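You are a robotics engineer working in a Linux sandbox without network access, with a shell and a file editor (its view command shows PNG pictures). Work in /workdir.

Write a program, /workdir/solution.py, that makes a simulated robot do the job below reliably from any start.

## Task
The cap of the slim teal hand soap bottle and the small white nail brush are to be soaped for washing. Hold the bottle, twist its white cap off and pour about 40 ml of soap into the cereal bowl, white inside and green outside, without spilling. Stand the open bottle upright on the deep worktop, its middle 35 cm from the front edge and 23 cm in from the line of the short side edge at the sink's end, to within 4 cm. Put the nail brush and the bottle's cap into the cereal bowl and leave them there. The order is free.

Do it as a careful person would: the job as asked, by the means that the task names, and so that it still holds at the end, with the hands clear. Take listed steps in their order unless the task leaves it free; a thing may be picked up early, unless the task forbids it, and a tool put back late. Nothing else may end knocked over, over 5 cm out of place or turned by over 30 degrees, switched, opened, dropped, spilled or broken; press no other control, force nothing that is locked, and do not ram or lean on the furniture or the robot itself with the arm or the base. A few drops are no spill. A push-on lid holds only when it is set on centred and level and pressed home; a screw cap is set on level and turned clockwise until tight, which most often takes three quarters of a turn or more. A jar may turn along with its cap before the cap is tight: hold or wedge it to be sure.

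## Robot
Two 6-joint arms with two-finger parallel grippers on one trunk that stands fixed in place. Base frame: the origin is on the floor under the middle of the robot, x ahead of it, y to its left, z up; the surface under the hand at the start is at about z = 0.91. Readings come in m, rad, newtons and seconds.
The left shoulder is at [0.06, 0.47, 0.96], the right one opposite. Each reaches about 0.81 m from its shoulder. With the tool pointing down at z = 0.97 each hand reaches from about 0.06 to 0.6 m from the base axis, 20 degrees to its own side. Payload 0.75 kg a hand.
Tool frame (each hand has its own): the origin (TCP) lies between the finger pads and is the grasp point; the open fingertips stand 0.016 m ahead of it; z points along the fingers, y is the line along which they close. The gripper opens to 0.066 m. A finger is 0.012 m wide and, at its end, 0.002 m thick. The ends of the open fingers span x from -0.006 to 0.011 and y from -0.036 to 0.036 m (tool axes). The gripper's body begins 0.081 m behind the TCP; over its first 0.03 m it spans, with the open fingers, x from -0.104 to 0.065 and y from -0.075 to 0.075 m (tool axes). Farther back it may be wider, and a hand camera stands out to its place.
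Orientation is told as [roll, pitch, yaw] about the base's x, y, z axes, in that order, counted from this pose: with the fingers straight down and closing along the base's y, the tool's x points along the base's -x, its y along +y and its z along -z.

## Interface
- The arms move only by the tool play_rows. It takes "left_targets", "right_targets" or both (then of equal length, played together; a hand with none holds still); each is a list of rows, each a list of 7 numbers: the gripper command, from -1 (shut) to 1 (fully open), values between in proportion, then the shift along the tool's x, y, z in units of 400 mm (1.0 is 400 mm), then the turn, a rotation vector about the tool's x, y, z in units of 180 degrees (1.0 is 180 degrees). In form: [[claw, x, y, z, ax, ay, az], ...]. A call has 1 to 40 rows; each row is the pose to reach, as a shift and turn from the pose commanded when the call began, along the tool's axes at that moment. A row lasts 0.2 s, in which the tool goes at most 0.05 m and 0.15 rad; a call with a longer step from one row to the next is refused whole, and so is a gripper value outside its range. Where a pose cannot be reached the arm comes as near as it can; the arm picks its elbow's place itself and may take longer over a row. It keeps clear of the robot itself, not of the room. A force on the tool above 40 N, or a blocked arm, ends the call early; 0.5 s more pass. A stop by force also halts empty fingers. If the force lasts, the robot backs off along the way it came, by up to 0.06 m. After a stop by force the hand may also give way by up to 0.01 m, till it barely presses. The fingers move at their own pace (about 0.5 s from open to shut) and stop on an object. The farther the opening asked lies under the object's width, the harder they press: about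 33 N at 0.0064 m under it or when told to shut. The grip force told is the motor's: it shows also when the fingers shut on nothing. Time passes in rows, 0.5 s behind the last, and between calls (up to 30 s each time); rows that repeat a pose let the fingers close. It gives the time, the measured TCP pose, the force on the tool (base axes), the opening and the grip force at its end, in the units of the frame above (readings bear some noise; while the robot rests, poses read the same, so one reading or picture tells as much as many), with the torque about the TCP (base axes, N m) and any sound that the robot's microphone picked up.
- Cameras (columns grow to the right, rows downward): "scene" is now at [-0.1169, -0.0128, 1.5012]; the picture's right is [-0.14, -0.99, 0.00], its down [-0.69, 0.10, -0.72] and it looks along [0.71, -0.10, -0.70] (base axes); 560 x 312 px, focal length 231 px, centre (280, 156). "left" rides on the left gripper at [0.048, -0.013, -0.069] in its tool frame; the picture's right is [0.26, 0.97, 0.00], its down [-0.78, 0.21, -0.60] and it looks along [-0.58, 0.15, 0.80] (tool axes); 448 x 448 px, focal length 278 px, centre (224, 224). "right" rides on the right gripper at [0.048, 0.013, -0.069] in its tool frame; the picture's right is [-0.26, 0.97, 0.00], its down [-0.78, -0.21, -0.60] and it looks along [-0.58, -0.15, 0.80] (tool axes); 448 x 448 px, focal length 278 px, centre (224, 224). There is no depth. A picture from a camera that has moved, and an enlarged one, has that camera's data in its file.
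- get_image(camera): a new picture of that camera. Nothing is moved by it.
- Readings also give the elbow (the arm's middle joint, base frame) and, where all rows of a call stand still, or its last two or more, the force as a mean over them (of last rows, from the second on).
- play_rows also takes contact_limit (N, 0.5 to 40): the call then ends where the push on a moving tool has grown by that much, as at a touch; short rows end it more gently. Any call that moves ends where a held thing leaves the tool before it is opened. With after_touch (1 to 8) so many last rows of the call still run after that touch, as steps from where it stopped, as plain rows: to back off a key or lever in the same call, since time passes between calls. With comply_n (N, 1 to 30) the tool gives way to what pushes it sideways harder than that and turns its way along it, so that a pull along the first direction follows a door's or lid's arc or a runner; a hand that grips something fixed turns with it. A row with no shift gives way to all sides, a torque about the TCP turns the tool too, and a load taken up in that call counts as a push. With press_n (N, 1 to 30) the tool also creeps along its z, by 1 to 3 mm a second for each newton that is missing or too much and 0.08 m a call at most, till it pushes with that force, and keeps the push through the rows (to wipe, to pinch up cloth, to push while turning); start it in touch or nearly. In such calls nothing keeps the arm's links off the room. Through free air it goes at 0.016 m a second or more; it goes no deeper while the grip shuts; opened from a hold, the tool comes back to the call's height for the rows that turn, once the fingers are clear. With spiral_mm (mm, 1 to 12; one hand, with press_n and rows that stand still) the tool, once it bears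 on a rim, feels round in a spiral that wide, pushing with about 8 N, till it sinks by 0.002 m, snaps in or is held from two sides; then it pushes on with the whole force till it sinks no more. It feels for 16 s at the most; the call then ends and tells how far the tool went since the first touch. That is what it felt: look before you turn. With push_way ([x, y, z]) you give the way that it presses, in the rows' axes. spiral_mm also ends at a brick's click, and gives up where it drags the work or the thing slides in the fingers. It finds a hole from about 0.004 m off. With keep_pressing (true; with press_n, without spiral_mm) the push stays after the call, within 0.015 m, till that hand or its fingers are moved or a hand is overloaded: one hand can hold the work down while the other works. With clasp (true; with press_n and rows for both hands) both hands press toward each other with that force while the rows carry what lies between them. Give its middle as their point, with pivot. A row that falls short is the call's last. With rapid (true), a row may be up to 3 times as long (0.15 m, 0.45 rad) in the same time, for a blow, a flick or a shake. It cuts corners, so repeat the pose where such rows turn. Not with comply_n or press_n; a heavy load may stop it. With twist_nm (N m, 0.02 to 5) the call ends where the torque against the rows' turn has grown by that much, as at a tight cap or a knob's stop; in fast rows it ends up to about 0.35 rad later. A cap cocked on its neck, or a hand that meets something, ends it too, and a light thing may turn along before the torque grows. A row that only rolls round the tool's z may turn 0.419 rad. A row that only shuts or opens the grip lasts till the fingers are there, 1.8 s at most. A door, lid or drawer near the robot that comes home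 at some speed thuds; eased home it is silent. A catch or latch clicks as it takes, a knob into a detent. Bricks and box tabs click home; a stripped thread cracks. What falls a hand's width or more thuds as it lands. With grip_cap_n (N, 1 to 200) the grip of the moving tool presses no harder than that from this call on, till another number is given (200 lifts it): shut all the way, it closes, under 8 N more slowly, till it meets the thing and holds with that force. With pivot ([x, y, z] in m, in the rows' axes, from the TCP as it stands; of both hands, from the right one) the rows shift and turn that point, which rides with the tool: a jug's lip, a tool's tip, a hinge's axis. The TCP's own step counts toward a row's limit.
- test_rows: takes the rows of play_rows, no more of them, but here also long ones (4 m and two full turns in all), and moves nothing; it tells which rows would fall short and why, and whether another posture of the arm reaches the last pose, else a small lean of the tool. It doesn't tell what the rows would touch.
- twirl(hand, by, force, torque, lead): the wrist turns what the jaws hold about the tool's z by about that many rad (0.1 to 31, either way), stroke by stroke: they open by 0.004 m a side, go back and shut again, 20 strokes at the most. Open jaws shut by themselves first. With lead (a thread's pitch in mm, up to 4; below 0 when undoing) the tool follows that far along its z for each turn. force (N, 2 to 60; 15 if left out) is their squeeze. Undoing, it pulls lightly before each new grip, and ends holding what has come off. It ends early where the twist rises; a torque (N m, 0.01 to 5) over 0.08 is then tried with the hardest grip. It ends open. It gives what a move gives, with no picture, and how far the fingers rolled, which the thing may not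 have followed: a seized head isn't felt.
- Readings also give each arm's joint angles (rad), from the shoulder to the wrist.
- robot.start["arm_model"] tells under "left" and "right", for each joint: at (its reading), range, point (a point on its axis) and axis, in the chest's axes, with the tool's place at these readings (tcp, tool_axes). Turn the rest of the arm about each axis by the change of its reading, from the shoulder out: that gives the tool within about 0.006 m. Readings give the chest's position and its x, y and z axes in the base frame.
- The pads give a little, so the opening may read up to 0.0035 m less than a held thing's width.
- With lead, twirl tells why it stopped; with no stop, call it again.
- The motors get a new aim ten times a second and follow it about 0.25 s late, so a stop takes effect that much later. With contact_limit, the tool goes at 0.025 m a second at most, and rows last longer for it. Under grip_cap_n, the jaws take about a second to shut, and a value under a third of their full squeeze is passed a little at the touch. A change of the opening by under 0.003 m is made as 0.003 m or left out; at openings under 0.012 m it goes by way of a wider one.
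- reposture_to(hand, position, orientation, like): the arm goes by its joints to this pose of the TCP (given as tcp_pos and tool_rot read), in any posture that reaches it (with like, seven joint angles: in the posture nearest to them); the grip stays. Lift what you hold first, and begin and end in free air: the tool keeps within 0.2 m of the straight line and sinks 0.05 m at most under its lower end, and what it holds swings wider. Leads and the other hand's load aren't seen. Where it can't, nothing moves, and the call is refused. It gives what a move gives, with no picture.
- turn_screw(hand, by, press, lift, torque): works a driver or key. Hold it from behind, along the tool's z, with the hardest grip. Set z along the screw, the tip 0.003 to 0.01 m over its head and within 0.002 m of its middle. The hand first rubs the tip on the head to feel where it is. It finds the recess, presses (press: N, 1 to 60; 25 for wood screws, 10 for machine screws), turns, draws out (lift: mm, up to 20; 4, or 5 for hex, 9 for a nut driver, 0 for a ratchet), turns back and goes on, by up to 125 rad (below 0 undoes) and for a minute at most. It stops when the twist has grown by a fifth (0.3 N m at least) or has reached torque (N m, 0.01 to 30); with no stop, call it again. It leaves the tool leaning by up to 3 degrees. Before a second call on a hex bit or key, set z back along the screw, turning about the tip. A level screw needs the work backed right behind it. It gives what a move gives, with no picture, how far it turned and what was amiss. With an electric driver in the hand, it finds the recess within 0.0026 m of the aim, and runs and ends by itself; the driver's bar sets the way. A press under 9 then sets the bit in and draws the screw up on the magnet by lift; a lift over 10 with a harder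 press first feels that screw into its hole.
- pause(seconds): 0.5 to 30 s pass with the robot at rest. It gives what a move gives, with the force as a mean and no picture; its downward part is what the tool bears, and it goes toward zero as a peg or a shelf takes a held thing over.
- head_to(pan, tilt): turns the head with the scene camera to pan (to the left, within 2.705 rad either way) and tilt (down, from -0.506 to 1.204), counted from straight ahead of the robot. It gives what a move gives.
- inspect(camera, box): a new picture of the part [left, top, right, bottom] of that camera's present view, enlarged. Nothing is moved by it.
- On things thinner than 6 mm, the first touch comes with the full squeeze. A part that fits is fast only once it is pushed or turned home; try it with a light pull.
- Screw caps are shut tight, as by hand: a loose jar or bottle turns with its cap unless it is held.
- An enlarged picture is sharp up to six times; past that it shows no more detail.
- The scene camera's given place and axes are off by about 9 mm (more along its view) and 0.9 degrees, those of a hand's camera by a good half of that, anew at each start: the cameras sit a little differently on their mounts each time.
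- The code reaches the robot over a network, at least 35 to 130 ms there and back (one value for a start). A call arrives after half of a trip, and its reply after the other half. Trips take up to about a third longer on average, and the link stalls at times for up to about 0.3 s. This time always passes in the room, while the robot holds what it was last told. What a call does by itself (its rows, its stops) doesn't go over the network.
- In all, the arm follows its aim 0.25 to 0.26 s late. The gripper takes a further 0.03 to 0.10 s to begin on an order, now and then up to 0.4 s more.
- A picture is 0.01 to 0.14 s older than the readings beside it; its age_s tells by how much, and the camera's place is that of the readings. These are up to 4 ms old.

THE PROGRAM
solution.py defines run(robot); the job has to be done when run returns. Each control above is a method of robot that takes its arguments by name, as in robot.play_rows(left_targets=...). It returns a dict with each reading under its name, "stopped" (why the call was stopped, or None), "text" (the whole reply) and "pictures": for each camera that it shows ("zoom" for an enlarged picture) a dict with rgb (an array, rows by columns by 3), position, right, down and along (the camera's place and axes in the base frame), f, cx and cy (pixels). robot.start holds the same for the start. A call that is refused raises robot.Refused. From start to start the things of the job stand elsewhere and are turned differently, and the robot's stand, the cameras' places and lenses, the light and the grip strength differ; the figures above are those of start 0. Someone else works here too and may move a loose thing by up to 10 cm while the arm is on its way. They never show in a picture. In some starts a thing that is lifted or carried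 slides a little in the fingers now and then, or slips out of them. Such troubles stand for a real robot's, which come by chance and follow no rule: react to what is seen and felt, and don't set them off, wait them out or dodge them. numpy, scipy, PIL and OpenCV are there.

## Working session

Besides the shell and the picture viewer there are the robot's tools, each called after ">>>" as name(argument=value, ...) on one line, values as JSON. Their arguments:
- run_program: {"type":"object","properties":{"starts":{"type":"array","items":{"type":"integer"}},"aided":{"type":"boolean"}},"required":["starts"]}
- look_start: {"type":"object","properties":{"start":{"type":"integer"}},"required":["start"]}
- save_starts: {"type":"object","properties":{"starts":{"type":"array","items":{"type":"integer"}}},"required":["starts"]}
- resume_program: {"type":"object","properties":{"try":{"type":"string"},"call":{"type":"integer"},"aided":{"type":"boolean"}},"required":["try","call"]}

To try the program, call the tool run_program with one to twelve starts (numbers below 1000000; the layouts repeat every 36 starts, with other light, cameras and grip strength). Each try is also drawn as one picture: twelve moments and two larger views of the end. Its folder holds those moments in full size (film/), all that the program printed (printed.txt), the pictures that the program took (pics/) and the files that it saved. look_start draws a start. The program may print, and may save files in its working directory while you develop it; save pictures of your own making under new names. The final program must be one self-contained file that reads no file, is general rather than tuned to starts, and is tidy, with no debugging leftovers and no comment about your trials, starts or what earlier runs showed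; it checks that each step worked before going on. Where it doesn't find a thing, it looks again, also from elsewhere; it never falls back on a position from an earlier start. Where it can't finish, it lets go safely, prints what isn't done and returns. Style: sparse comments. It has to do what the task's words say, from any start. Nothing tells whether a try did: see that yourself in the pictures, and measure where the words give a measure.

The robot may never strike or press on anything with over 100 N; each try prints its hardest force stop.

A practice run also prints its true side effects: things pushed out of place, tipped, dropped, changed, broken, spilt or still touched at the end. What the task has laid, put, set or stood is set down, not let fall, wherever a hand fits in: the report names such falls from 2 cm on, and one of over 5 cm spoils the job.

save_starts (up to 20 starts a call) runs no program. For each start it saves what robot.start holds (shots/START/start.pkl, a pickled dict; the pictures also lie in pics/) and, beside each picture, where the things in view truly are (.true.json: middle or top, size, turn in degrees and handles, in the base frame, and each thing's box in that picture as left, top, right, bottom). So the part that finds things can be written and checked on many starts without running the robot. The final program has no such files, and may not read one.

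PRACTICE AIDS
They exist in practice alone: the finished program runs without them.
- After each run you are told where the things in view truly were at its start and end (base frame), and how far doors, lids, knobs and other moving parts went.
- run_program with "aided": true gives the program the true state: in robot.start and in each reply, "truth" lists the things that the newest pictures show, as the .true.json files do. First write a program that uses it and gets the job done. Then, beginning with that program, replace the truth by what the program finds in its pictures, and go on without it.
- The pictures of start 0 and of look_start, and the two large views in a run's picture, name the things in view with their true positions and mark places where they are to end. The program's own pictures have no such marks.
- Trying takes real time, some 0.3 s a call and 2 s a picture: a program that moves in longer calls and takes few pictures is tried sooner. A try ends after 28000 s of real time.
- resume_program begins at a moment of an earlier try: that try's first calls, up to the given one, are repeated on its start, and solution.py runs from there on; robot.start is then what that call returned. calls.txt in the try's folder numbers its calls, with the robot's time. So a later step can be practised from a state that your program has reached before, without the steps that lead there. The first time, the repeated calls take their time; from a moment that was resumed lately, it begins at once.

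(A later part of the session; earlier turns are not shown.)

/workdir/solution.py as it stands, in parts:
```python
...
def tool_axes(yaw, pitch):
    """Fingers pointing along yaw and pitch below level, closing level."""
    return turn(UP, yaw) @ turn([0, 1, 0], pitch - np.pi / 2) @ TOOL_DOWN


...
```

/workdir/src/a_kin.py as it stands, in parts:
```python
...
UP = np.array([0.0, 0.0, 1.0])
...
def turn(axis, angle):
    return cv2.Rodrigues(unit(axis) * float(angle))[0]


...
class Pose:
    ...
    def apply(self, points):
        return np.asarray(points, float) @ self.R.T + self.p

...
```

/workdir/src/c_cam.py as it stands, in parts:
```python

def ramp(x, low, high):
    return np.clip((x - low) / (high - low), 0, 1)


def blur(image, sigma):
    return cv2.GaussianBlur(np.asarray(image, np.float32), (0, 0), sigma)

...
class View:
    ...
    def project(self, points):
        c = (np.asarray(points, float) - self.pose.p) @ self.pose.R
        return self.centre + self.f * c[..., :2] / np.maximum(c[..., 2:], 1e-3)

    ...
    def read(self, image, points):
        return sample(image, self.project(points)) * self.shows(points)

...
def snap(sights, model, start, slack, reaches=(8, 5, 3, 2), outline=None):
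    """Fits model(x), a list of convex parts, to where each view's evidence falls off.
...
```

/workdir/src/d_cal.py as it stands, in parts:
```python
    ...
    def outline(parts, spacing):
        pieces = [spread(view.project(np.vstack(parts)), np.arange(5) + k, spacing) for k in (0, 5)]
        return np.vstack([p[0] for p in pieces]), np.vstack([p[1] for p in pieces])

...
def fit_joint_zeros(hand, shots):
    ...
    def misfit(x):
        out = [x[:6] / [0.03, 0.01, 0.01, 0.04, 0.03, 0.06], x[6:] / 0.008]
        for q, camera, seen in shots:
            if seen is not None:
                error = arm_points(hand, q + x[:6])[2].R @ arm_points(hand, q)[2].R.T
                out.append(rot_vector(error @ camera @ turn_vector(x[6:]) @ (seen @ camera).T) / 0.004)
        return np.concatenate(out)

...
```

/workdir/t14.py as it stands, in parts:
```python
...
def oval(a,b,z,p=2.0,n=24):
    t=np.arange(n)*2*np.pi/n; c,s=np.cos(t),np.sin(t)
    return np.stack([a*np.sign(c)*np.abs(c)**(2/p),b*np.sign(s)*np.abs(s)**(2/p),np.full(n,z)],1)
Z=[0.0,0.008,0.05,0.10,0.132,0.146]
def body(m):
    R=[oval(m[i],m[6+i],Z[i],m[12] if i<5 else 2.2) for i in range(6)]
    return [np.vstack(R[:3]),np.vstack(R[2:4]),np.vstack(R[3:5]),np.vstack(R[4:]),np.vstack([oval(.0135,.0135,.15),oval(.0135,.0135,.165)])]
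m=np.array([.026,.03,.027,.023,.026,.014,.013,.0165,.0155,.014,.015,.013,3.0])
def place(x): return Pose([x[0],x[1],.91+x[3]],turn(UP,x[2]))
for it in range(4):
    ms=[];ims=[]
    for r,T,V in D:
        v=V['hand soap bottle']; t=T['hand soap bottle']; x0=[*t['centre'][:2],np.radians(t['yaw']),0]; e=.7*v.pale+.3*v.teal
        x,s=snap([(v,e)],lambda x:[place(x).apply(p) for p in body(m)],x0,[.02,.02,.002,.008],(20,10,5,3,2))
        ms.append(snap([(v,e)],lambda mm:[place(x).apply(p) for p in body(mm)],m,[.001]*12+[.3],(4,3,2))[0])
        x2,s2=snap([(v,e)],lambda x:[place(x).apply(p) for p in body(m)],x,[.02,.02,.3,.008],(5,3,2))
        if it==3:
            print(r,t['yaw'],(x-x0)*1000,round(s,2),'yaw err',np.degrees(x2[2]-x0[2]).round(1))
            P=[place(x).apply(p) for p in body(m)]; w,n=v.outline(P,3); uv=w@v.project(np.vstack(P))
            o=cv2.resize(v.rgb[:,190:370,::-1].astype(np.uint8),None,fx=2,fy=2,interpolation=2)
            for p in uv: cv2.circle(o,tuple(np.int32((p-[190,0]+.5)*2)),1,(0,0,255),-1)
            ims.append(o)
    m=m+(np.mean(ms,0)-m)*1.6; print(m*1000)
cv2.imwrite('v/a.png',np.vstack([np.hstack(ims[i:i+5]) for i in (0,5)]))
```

View /workdir/v/a.png

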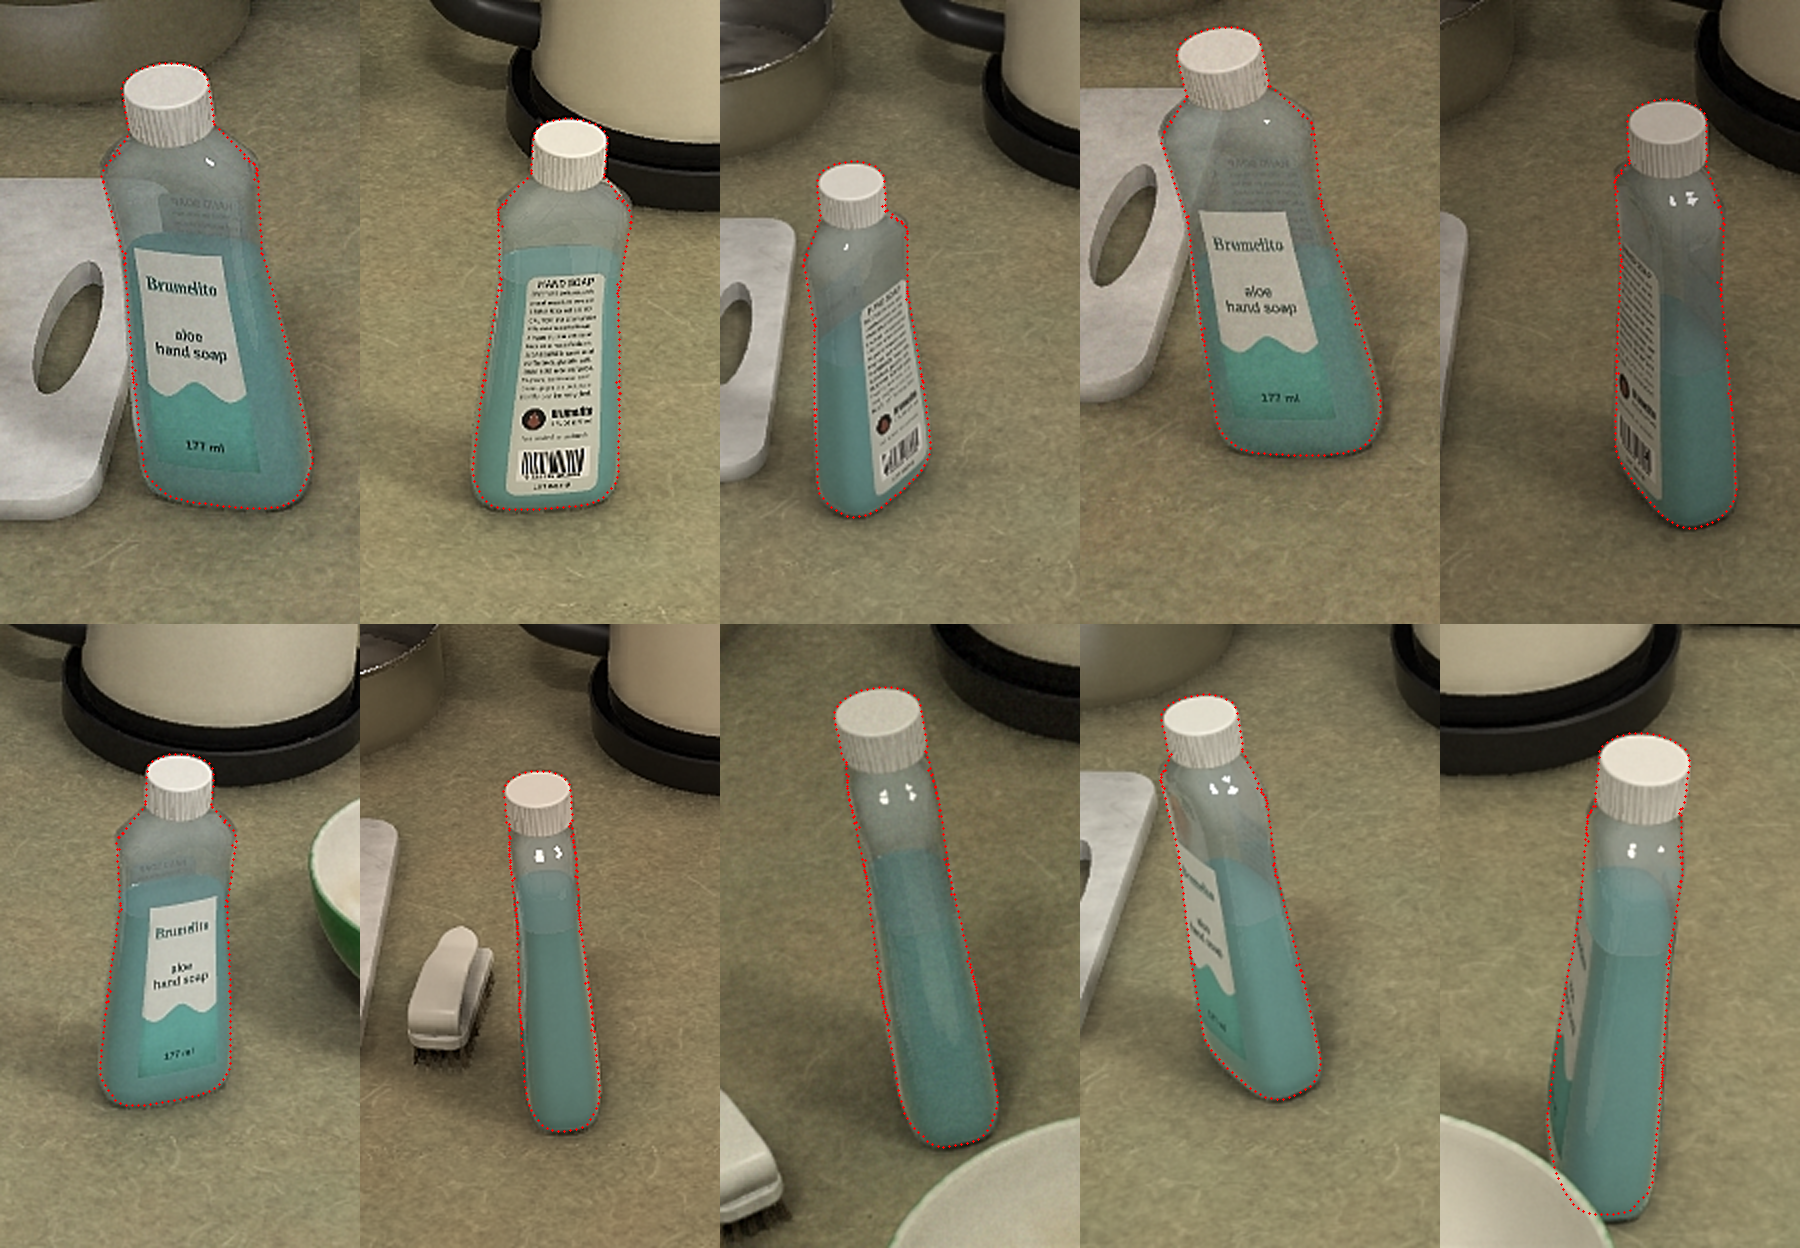

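```bash
cd /workdir && python3 - <<'E'
s=open('t14.py').read()
s=s[:s.index('Z=[0.0')]+'''
def body(m):
    return [np.vstack([oval(m[0],m[1],m[2],8),oval(m[0],m[1],m[3],8),oval(m[4],m[5],m[6],5)])]
m=np.array([.036,.014,.012,.019,.031,.011,.036])
def place(x): return Pose([x[0],x[1],.91+x[3]],turn(UP,x[2]))
for it in range(6):
    ms=[];ims=[]
    for r,T,V in D:
        v=V['hand soap bottle']; t=T['hand soap bottle']; b=V['cereal bowl']; bw=np.array(T['cereal bowl']['centre'][:2]+[0.977])
        off=snap([(b,b.white)],lambda x:[oval(.0732,.0732,0,2,48)+x],bw,[.02,.02,.02],(24,12,6,3,2))[0]-bw
        v=V['nail brush']; t=T['nail brush']; x0=np.array([*t['centre'][:2],np.radians(t['yaw']),0])+[off[0],off[1],0,off[2]]; e=v.pale
        x,s=snap([(v,e)],lambda x:[place(x).apply(p) for p in body(m)],x0,[.01,.01,.002,.0005],(14,10,5,3,2))
        ms.append(snap([(v,e)],lambda mm:[place(x).apply(p) for p in body(mm)],m,[.001]*7,(4,3,2))[0])
        x2,s2=snap([(v,e)],lambda x:[place(x).apply(p) for p in body(m)],x,[.02,.02,.3,.0005],(5,3,2))
        if it==5:
            print(r,t['yaw'],(x-x0)*1000,round(s,2),'yaw err',np.degrees(x2[2]-x0[2]).round(1))
            P=[place(x).apply(p) for p in body(m)]; w,n=v.outline(P,3); uv=w@v.project(np.vstack(P))
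            o=cv2.resize(v.rgb[80:230,190:370,::-1].astype(np.uint8),None,fx=2,fy=2,interpolation=2)
            for p in uv: cv2.circle(o,tuple(np.int32((p-[190,80]+.5)*2)),1,(0,0,255),-1)
            ims.append(o)
    m=m+(np.mean(ms,0)-m)*1.6; print(m*1000)
cv2.imwrite('v/a.png',np.vstack([np.hstack(ims[i:i+5]) for i in (0,5)]))
'''
open('t15.py','w').write(s)
E
python3 t15.py
```

```text
[36.  13.9 12.1 19.  30.7 10.5 35.4]
[36.  13.9 12.1 19.  30.4 10.5 35. ]
[36.  14.  12.2 19.  30.2 10.6 34.9]
[36.  14.  12.2 18.9 30.  10.6 34.8]
[36.  14.  12.2 18.9 29.9 10.7 34.7]
runs/011_start10 50.0 [ 1.4  1.8 -0.1  0. ] 0.82 yaw err -0.4
runs/011_start13 88.0 [ 1.2  0.3 -0.1  0. ] 0.81 yaw err -0.8
runs/011_start19 138.0 [-1.   0.3 -0.1  0. ] 0.78 yaw err -0.9
runs/011_start28 118.0 [0.2 0.1 0.  0. ] 0.81 yaw err 0.1
runs/012_start0 -154.0 [ 0.5  0.2  0.2 -0. ] 0.87 yaw err 0.6
runs/012_start11 -140.0 [ 0.5  0.7 -0.  -0. ] 0.82 yaw err -0.3
runs/012_start14 173.0 [ 0.3  0.5 -0.1 -0. ] 0.86 yaw err -1.4
runs/012_start21 -145.0 [ 0.1  0.1  0.1 -0. ] 0.77 yaw err 0.9
runs/012_start26 -152.0 [ 0.2  1.4 -0.1  0. ] 0.89 yaw err -0.2
runs/012_start3 170.0 [0.4 1.  0.  0. ] 0.74 yaw err -0.2
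[36.  14.  12.2 18.9 29.7 10.7 34.7]
```

View /workdir/v/a.png

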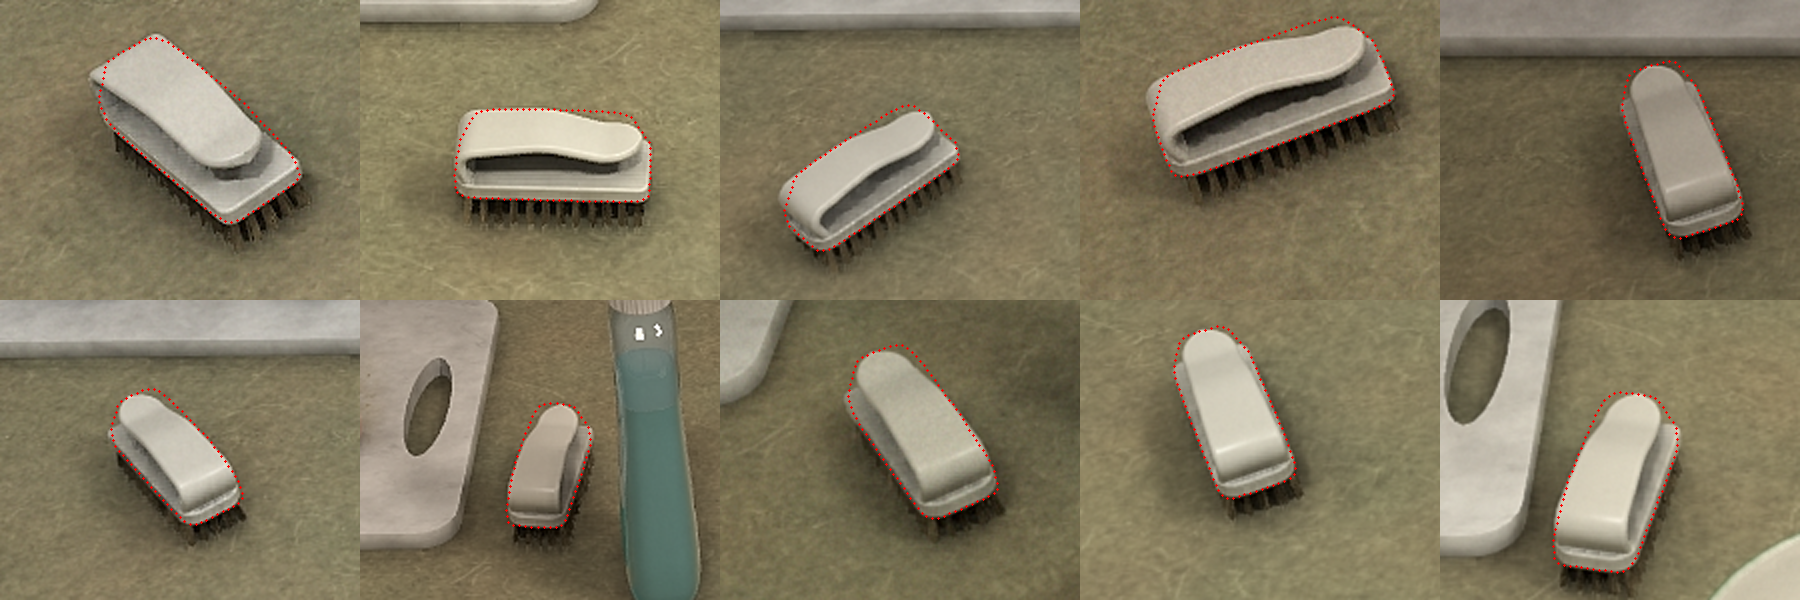

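```bash
cd /workdir && mkdir -p old && cp src/* old/ && cat > src/a_kin.py <<'E'
"""Uncaps the hand soap, pours 40 ml into the bowl, stands the bottle and lays cap and brush in the soap.

Lengths are in metres and angles in radians, in the robot's base frame unless told otherwise.
"""
from collections import namedtuple
from itertools import product

import cv2
import numpy as np
from scipy import ndimage
from scipy.optimize import least_squares, minimize
from scipy.spatial.transform import Rotation

TABLE = 0.91
GOAL_FROM_CORNER = np.array([0.35, 0.23, 0.0])
DOSE_ML = 40.0

X, Y, UP = np.eye(3)
HANDS = ("left", "right")
OTHER = {"left": "right", "right": "left"}
SIDE = {"left": 1.0, "right": -1.0}


class Trouble(Exception):
    """A step didn't work and has to be thought over."""


# ---------------------------------------------------------------- geometry

def unit(v):
    return np.asarray(v, float) / (np.linalg.norm(v) + 1e-12)


def span(a, b):
    """Level distance between two points."""
    return float(np.hypot(a[0] - b[0], a[1] - b[1]))


def turn_vector(v):
    v = np.array(v, float)
    return cv2.Rodrigues(v)[0] if v.ndim == 1 else Rotation.from_rotvec(v).as_matrix()


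def turn(axis, angle):
    return turn_vector(np.multiply.outer(angle, axis))


def rot_vector(R):
    return Rotation.from_matrix(np.array(R)).as_rotvec()


def heading(angle):
    return np.array([np.cos(angle), np.sin(angle), 0.0])


def bearing(v):
    return float(np.arctan2(v[1], v[0]))


def wrap(angle, period=2 * np.pi):
    return (angle + period / 2) % period - period / 2


def ramp(x, low, high):
    return np.clip((x - low) / (high - low), 0, 1)


class Pose:
    """A place and axes, or an array of them."""

    def __init__(self, p, R=np.eye(3)):
        self.p, self.R = np.asarray(p, float), np.asarray(R, float)

    def __mul__(self, other):
        return Pose(self.p + (self.R @ other.p[..., None])[..., 0], self.R @ other.R)

    def __getitem__(self, k):
        return Pose(self.p[k], self.R[k])

    def inv(self):
        return Pose(-self.p @ self.R, self.R.T)

    def apply(self, points):
        points = np.asarray(points, float)
        if points.ndim == 1:
            return self.p + self.R @ points
        return points @ np.swapaxes(self.R, -1, -2) + self.p[..., None, :]

    def shifted(self, d):
        return Pose(self.p + d, self.R)

    def backed(self, d):
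        return self.shifted(-d * self.R[:, 2])

    def turned(self, R, about):
        return Pose(about + R @ (self.p - about), R @ self.R)

    def yaw(self):
        return bearing(self.R[:, 0])


def standing(x, y, yaw=0.0, lift=0.0):
    return Pose([x, y, TABLE + lift], turn(UP, yaw))


def through(poses, step=0.02, angle=0.08, pivot=np.zeros(3)):
    """Even steps from the first pose through the others, with the pivot going straight."""
    places, axes = [poses[0].p[None]], [poses[0].R[None]]
    for a, b in zip(poses, poses[1:]):
        w = rot_vector(b.R @ a.R.T)
        n = int(np.ceil(max(np.linalg.norm(b.p - a.p) / step, np.linalg.norm(w) / angle, 1e-6)))
        share = np.arange(1, n + 1)[:, None] / n
        R = turn_vector(share * w) @ a.R
        places.append((1 - share) * a.apply(pivot) + share * b.apply(pivot) - R @ pivot)
        axes.append(R)
    return Pose(np.vstack(places), np.vstack(axes))


# ---------------------------------------------------------------- arm kinematics

TOOL_DOWN = np.diag([-1.0, 1.0, -1.0])
SHOULDER = {h: np.array([0.06, 0.47 * SIDE[h], 0.96]) for h in HANDS}
UPPER_ARM, FOREARM, ELBOW_OFFSET = 0.3059, 0.30, 0.1961
WRIST = np.array([0.0, 0.0, -0.1998])
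JOINT_LOW = np.array([-3.054, -1.815, 0.035, -3.054, -1.833, -3.054])
JOINT_HIGH = np.array([3.054, 1.222, 3.107, 3.054, 2.199, 3.054])
FULL_OPENING = 0.066
FINGERTIP = np.array([0.003, 0.0, 0.016])


def tool_axes(yaw, pitch):
    """Fingers pointing along yaw and pitch below level, closing level."""
    return turn(UP, yaw) @ turn(Y, pitch - np.pi / 2) @ TOOL_DOWN


def arm_points(hand, q):
    """Elbow, wrist and tool pose for six joint angles (or an array of such)."""
    s, q = -SIDE[hand], np.moveaxis(np.asarray(q, float), -1, 0)
    waist = turn(UP, s * q[0])
    elbow = SHOULDER[hand] + (waist @ turn(Y, q[1] + ELBOW_OFFSET))[..., 2] * UPPER_ARM
    fore = waist @ turn(Y, q[1] + q[2])
    wrist = elbow + fore[..., 2] * FOREARM
    R = fore @ turn(UP, s * q[3]) @ turn(Y, q[4]) @ turn(UP, s * q[5])
    return elbow, wrist, Pose(wrist - R @ WRIST, R)


def tool_at(hand, q):
    return arm_points(hand, q)[2]


def solve_arm(hand, pose, bend):
    """Joint angles for poses, with the wrist bent the way of bend's sign; beyond reach the elbow is straight."""
    s, way = -SIDE[hand], 1.0 if bend > 0 else -1.0
    w = np.moveaxis(pose.apply(WRIST) - SHOULDER[hand], -1, 0)
    d = np.linalg.norm(w, axis=0)
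    yaw, lean = np.arctan2(w[1], w[0]), np.arctan2(np.hypot(w[0], w[1]), w[2])
    upper = lean - np.arccos(np.clip((UPPER_ARM ** 2 + d * d - FOREARM ** 2) / (2 * UPPER_ARM * d), -1, 1))
    fore = lean + np.arccos(np.clip((FOREARM ** 2 + d * d - UPPER_ARM ** 2) / (2 * FOREARM * d), -1, 1))
    M = turn(Y, -fore) @ turn(UP, -yaw) @ pose.R
    return np.stack([s * yaw, upper - ELBOW_OFFSET, fore - upper + ELBOW_OFFSET,
                     s * np.arctan2(way * M[..., 1, 2], way * M[..., 0, 2]),
                     way * np.arccos(np.clip(M[..., 2, 2], -1, 1)),
                     s * np.arctan2(way * M[..., 2, 1], -way * M[..., 2, 0])], -1)


def joint_margin(q):
    """How far joint angles keep from their stops, a stretched elbow and a straight wrist."""
    q = np.atleast_2d(q)
    return float(min((q - JOINT_LOW).min(), (JOINT_HIGH - q).min(),
                     q[:, 2].min() - ELBOW_OFFSET - 0.1, np.abs(q[:, 4]).min() - 0.05))


def track(hand, poses, bend, margin=0.1):
    """Joint angles along an array of poses; None where the arm can't follow them smoothly."""
    q = solve_arm(hand, poses, bend)
    if joint_margin(q) < margin or (len(q) > 1 and np.abs(np.diff(q, axis=0)).max() > 0.45):
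        return None
    return q


def joint_line(a, b, step=0.07):
    return np.linspace(a, b, int(np.abs(b - a).max() / step) + 2)
E
cat > src/b_arm.py <<'E'


# ---------------------------------------------------------------- moving

JOINT_FRICTION = np.array([0.003, 0.0145, 0.0075, 0.004, 0.004, 0.004])


def joint_sag(q):
    return np.array([0, 0.012 + 0.018 * np.sin(q[1] + ELBOW_OFFSET), 0.012, 0, 0.001, 0])


class Arm:
    """One arm: where it is, where it is meant to be, and the lead that its soft joints need."""

    def __init__(self, hand, state):
        self.hand, self.state = hand, state
        self.zero = np.zeros(6)
        self.grip = 1.0
        self.resume_from_reading()

    def resume_from_reading(self):
        self.command, self.aim = self.reading(), self.joints()
        self.lean, self.trim = np.zeros(6), np.zeros(6)
        self.in_step = False

    def reading(self):
        R = Rotation.from_euler("xyz", self.state[self.hand + "_tool_rot"]).as_matrix()
        return Pose(self.state[self.hand + "_tcp_pos"], R @ TOOL_DOWN)

    def joints(self):
        return np.delete(np.array(self.state[self.hand + "_joint angles"], float), 2) + self.zero

    def error(self):
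        """Takes poses as the motors read them to where they truly are."""
        q = self.joints()
        return tool_at(self.hand, q) * tool_at(self.hand, q - self.zero).inv()

    def pose(self):
        return self.error() * self.reading()

    def aimed(self):
        return tool_at(self.hand, self.aim)

    def width(self):
        return self.state[self.hand + "_width"]

    def led(self, q):
        motor = q - self.zero - joint_sag(q) + JOINT_FRICTION * self.lean + self.trim
        return tool_at(self.hand, np.clip(motor, JOINT_LOW + 0.005, JOINT_HIGH - 0.005))

    def commands(self, joint_path):
        out = [self.command]
        for q in joint_path:
            self.lean = np.clip(self.lean + (q - self.aim) / 0.002, -1, 1)
            self.trim *= np.exp(-np.abs(q - self.aim) / 0.3)
            self.aim = np.array(q)
            out.append(self.led(q))
        return through(out, 0.048, 0.144)[1:]

    def rows(self, poses):
        steps = self.command.inv() * poses
        return np.column_stack([np.full(len(steps.p), self.grip), steps.p / 0.4, rot_vector(steps.R) / np.pi]).tolist()


class Body:
    """The robot's controls, in true base coordinates."""

    def __init__(self, robot):
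        self.robot = robot
        self.state = dict(robot.start)
        self.arms = {h: Arm(h, self.state) for h in HANDS}

    def call(self, control, **arguments):
        try:
            reply = getattr(self.robot, control)(**arguments)
        except self.robot.Refused as refusal:
            raise Trouble(f"{control} was refused: {refusal}") from refusal
        self.state.update(reply)
        return reply

    def check(self, hand, reply):
        why = reply["stopped"] or ("out of reach" if "out of reach" in reply["text"] else None)
        if why:
            self.arms[hand].resume_from_reading()
            raise Trouble(f"the {hand} arm stopped short ({why})")

    def play(self, hand, joint_path):
        arm = self.arms[hand]
        poses = arm.commands(joint_path)
        for i in range(0, len(poses.p), 40):
            part = poses[i:i + 40]
            self.check(hand, self.call("play_rows", **{hand + "_targets": arm.rows(part)}))
            arm.command = part[-1]

    def move(self, hand, *poses, step=0.012, angle=0.08, pivot=np.zeros(3)):
        arm = self.arms[hand]
        path = track(hand, through([arm.aimed(), *poses], step, angle, pivot), arm.aim[4], 0.0)
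        if path is None:
            raise Trouble(f"the {hand} arm can't follow its path")
        self.play(hand, path[1:])

    def reposture(self, hand, q):
        """Goes joint by joint, which also brings the commanded pose in step with the robot's."""
        arm = self.arms[hand]
        arm.lean, arm.trim = ramp(q - arm.aim, -0.01, 0.01) * 2 - 1, np.zeros(6)
        pose = arm.led(q)
        reply = self.call("reposture_to", hand=hand, position=pose.p.tolist(),
                          orientation=Rotation.from_matrix(pose.R @ TOOL_DOWN).as_euler("xyz").tolist(),
                          like=np.insert(q - arm.zero, 2, 0.0).tolist())
        arm.command, arm.aim, arm.in_step = pose, np.array(q), True
        self.check(hand, reply)

    def settle(self, hand, tolerance=0.0015, tries=3):
        """Takes up what lag is left, joint by joint."""
        arm = self.arms[hand]
        for _ in range(tries):
            now, goal = arm.pose(), arm.aimed()
            if np.linalg.norm(goal.p - now.p) < tolerance and np.linalg.norm(rot_vector(goal.R @ now.R.T)) < 0.012:
                return
            lag = wrap(arm.aim - solve_arm(hand, now, arm.aim[4]))
            lag[np.abs(lag) < 0.0012] = 0
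            arm.trim = np.clip(arm.trim + lag * np.where(lag * arm.lean > 0, 0.9, 0.5), -0.04, 0.04)
            arm.lean = np.where(lag == 0, arm.lean, np.sign(lag))
            self.play(hand, [arm.aim])

    def set_grip(self, hand, width):
        arm = self.arms[hand]
        arm.grip = float(np.clip(2 * width / FULL_OPENING - 1, -1, 1))
        self.call("play_rows", **{hand + "_targets": [[arm.grip, 0, 0, 0, 0, 0, 0]] * 2})
        return arm.width()
E
python3 - <<'E'
s=open('/workdir/src/c_cam.py').read()
s=s.replace('''

def ramp(x, low, high):
    return np.clip((x - low) / (high - low), 0, 1)

''','''

# ---------------------------------------------------------------- pictures
''',1)
open('/workdir/src/c_cam.py','w').write(s)
s=open('/workdir/src/d_cal.py').read()
s=s.replace("arm_points(hand, q + x[:6])[2].R @ arm_points(hand, q)[2].R.T","tool_at(hand, q + x[:6]).R @ tool_at(hand, q).R.T")
open('/workdir/src/d_cal.py','w').write(s)
E
cat > t16.py <<'E'
import time
for f in ('a_kin','b_arm','c_cam','d_cal'): exec(open(f'src/{f}.py').read())
rng=np.random.default_rng(0)
q=rng.uniform([-1,-.5,.6,-3,.2,-3],[1,1,2,3,2,3],(30,6))
for h in HANDS:
  for b in (1,-1):
    q[:,4]=b*np.abs(q[:,4]); P=tool_at(h,q); print(np.abs(solve_arm(h,P,b)-q).max(), np.abs(solve_arm(h,P[3],b)-q[3]).max())
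t=time.time()
for i in range(200): solve_arm(h,P,b)
print((time.time()-t)/200); t=time.time()
for i in range(200): tool_at(h,q)
print((time.time()-t)/200); t=time.time()
for i in range(200): solve_arm(h,P[3],b)
print((time.time()-t)/200); t=time.time()
for i in range(200): through([P[0],P[1],P[2]])
print((time.time()-t)/200)
E
python3 t16.py
```

```text
3.3306690738754696e-15 2.3314683517128287e-15
2.3314683517128287e-15 2.3314683517128287e-15
3.3306690738754696e-15 2.3314683517128287e-15
2.3314683517128287e-15 2.3314683517128287e-15
7.748246192932129e-05
7.436990737915039e-05
5.223512649536133e-05
0.00013330459594726563
```

```bash
cd /workdir && ls && wc -l src/*.py && cat src/a_kin.py
```

```text
cal9.pkl
dev.py
e2.py
e3.py
e4.py
e5.py
e6.py
e7.py
lay.py
layouts.pkl
lst.py
lst2.py
mont.py
off.pkl
old
pics
runs
sc.pkl
shots
solution.py
src
start0
t1.py
t10.py
t11.py
t12.py
t13.py
t14.py
t15.py
t16.py
t2.py
t3.py
t4.py
t5.py
t6.py
t7.py
t8.py
t9.py
v
  182 src/a_kin.py
  130 src/b_arm.py
  190 src/c_cam.py
   38 src/d_cal.py
   20 src/x_util.py
  560 total
"""Uncaps the hand soap, pours 40 ml into the bowl, stands the bottle and lays cap and brush in the soap.

Lengths are in metres and angles in radians, in the robot's base frame unless told otherwise.
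"""
from collections import namedtuple
from itertools import product

import cv2
import numpy as np
from scipy import ndimage
from scipy.optimize import least_squares, minimize
from scipy.spatial.transform import Rotation

TABLE = 0.91
GOAL_FROM_CORNER = np.array([0.35, 0.23, 0.0])
DOSE_ML = 40.0

X, Y, UP = np.eye(3)
HANDS = ("left", "right")
OTHER = {"left": "right", "right": "left"}
SIDE = {"left": 1.0, "right": -1.0}


class Trouble(Exception):
    """A step didn't work and has to be thought over."""


# ---------------------------------------------------------------- geometry

def unit(v):
    return np.asarray(v, float) / (np.linalg.norm(v) + 1e-12)


def span(a, b):
    """Level distance between two points."""
    return float(np.hypot(a[0] - b[0], a[1] - b[1]))


def turn_vector(v):
    v = np.array(v, float)
    return cv2.Rodrigues(v)[0] if v.ndim == 1 else Rotation.from_rotvec(v).as_matrix()


def turn(axis, angle):
    return turn_vector(np.multiply.outer(angle, axis))


def rot_vector(R):
    return Rotation.from_matrix(np.array(R)).as_rotvec()


def heading(angle):
    return np.array([np.cos(angle), np.sin(angle), 0.0])


def bearing(v):
    return float(np.arctan2(v[1], v[0]))


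def wrap(angle, period=2 * np.pi):
    return (angle + period / 2) % period - period / 2


def ramp(x, low, high):
    return np.clip((x - low) / (high - low), 0, 1)


class Pose:
    """A place and axes, or an array of them."""

    def __init__(self, p, R=np.eye(3)):
        self.p, self.R = np.asarray(p, float), np.asarray(R, float)

    def __mul__(self, other):
        return Pose(self.p + (self.R @ other.p[..., None])[..., 0], self.R @ other.R)

    def __getitem__(self, k):
        return Pose(self.p[k], self.R[k])

    def inv(self):
        return Pose(-self.p @ self.R, self.R.T)

    def apply(self, points):
        points = np.asarray(points, float)
        if points.ndim == 1:
            return self.p + self.R @ points
        return points @ np.swapaxes(self.R, -1, -2) + self.p[..., None, :]

    def shifted(self, d):
        return Pose(self.p + d, self.R)

    def backed(self, d):
        return self.shifted(-d * self.R[:, 2])

    def turned(self, R, about):
        return Pose(about + R @ (self.p - about), R @ self.R)

    def yaw(self):
        return bearing(self.R[:, 0])


def standing(x, y, yaw=0.0, lift=0.0):
    return Pose([x, y, TABLE + lift], turn(UP, yaw))


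def through(poses, step=0.02, angle=0.08, pivot=np.zeros(3)):
    """Even steps from the first pose through the others, with the pivot going straight."""
    places, axes = [poses[0].p[None]], [poses[0].R[None]]
    for a, b in zip(poses, poses[1:]):
        w = rot_vector(b.R @ a.R.T)
        n = int(np.ceil(max(np.linalg.norm(b.p - a.p) / step, np.linalg.norm(w) / angle, 1e-6)))
        share = np.arange(1, n + 1)[:, None] / n
        R = turn_vector(share * w) @ a.R
        places.append((1 - share) * a.apply(pivot) + share * b.apply(pivot) - R @ pivot)
        axes.append(R)
    return Pose(np.vstack(places), np.vstack(axes))


# ---------------------------------------------------------------- arm kinematics

TOOL_DOWN = np.diag([-1.0, 1.0, -1.0])
SHOULDER = {h: np.array([0.06, 0.47 * SIDE[h], 0.96]) for h in HANDS}
UPPER_ARM, FOREARM, ELBOW_OFFSET = 0.3059, 0.30, 0.1961
WRIST = np.array([0.0, 0.0, -0.1998])
JOINT_LOW = np.array([-3.054, -1.815, 0.035, -3.054, -1.833, -3.054])
JOINT_HIGH = np.array([3.054, 1.222, 3.107, 3.054, 2.199, 3.054])
FULL_OPENING = 0.066
FINGERTIP = np.array([0.003, 0.0, 0.016])


def tool_axes(yaw, pitch):
    """Fingers pointing along yaw and pitch below level, closing level."""
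    return turn(UP, yaw) @ turn(Y, pitch - np.pi / 2) @ TOOL_DOWN


def arm_points(hand, q):
    """Elbow, wrist and tool pose for six joint angles (or an array of such)."""
    s, q = -SIDE[hand], np.moveaxis(np.asarray(q, float), -1, 0)
    waist = turn(UP, s * q[0])
    elbow = SHOULDER[hand] + (waist @ turn(Y, q[1] + ELBOW_OFFSET))[..., 2] * UPPER_ARM
    fore = waist @ turn(Y, q[1] + q[2])
    wrist = elbow + fore[..., 2] * FOREARM
    R = fore @ turn(UP, s * q[3]) @ turn(Y, q[4]) @ turn(UP, s * q[5])
    return elbow, wrist, Pose(wrist - R @ WRIST, R)


def tool_at(hand, q):
    return arm_points(hand, q)[2]


def solve_arm(hand, pose, bend):
    """Joint angles for poses, with the wrist bent the way of bend's sign; beyond reach the elbow is straight."""
    s, way = -SIDE[hand], 1.0 if bend > 0 else -1.0
    w = np.moveaxis(pose.apply(WRIST) - SHOULDER[hand], -1, 0)
    d = np.linalg.norm(w, axis=0)
    yaw, lean = np.arctan2(w[1], w[0]), np.arctan2(np.hypot(w[0], w[1]), w[2])
    upper = lean - np.arccos(np.clip((UPPER_ARM ** 2 + d * d - FOREARM ** 2) / (2 * UPPER_ARM * d), -1, 1))
    fore = lean + np.arccos(np.clip((FOREARM ** 2 + d * d - UPPER_ARM ** 2) / (2 * FOREARM * d), -1, 1))
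    M = turn(Y, -fore) @ turn(UP, -yaw) @ pose.R
    return np.stack([s * yaw, upper - ELBOW_OFFSET, fore - upper + ELBOW_OFFSET,
                     s * np.arctan2(way * M[..., 1, 2], way * M[..., 0, 2]),
                     way * np.arccos(np.clip(M[..., 2, 2], -1, 1)),
                     s * np.arctan2(way * M[..., 2, 1], -way * M[..., 2, 0])], -1)


def joint_margin(q):
    """How far joint angles keep from their stops, a stretched elbow and a straight wrist."""
    q = np.atleast_2d(q)
    return float(min((q - JOINT_LOW).min(), (JOINT_HIGH - q).min(),
                     q[:, 2].min() - ELBOW_OFFSET - 0.1, np.abs(q[:, 4]).min() - 0.05))


def track(hand, poses, bend, margin=0.1):
    """Joint angles along an array of poses; None where the arm can't follow them smoothly."""
    q = solve_arm(hand, poses, bend)
    if joint_margin(q) < margin or (len(q) > 1 and np.abs(np.diff(q, axis=0)).max() > 0.45):
        return None
    return q


def joint_line(a, b, step=0.07):
    return np.linspace(a, b, int(np.abs(b - a).max() / step) + 2)
```

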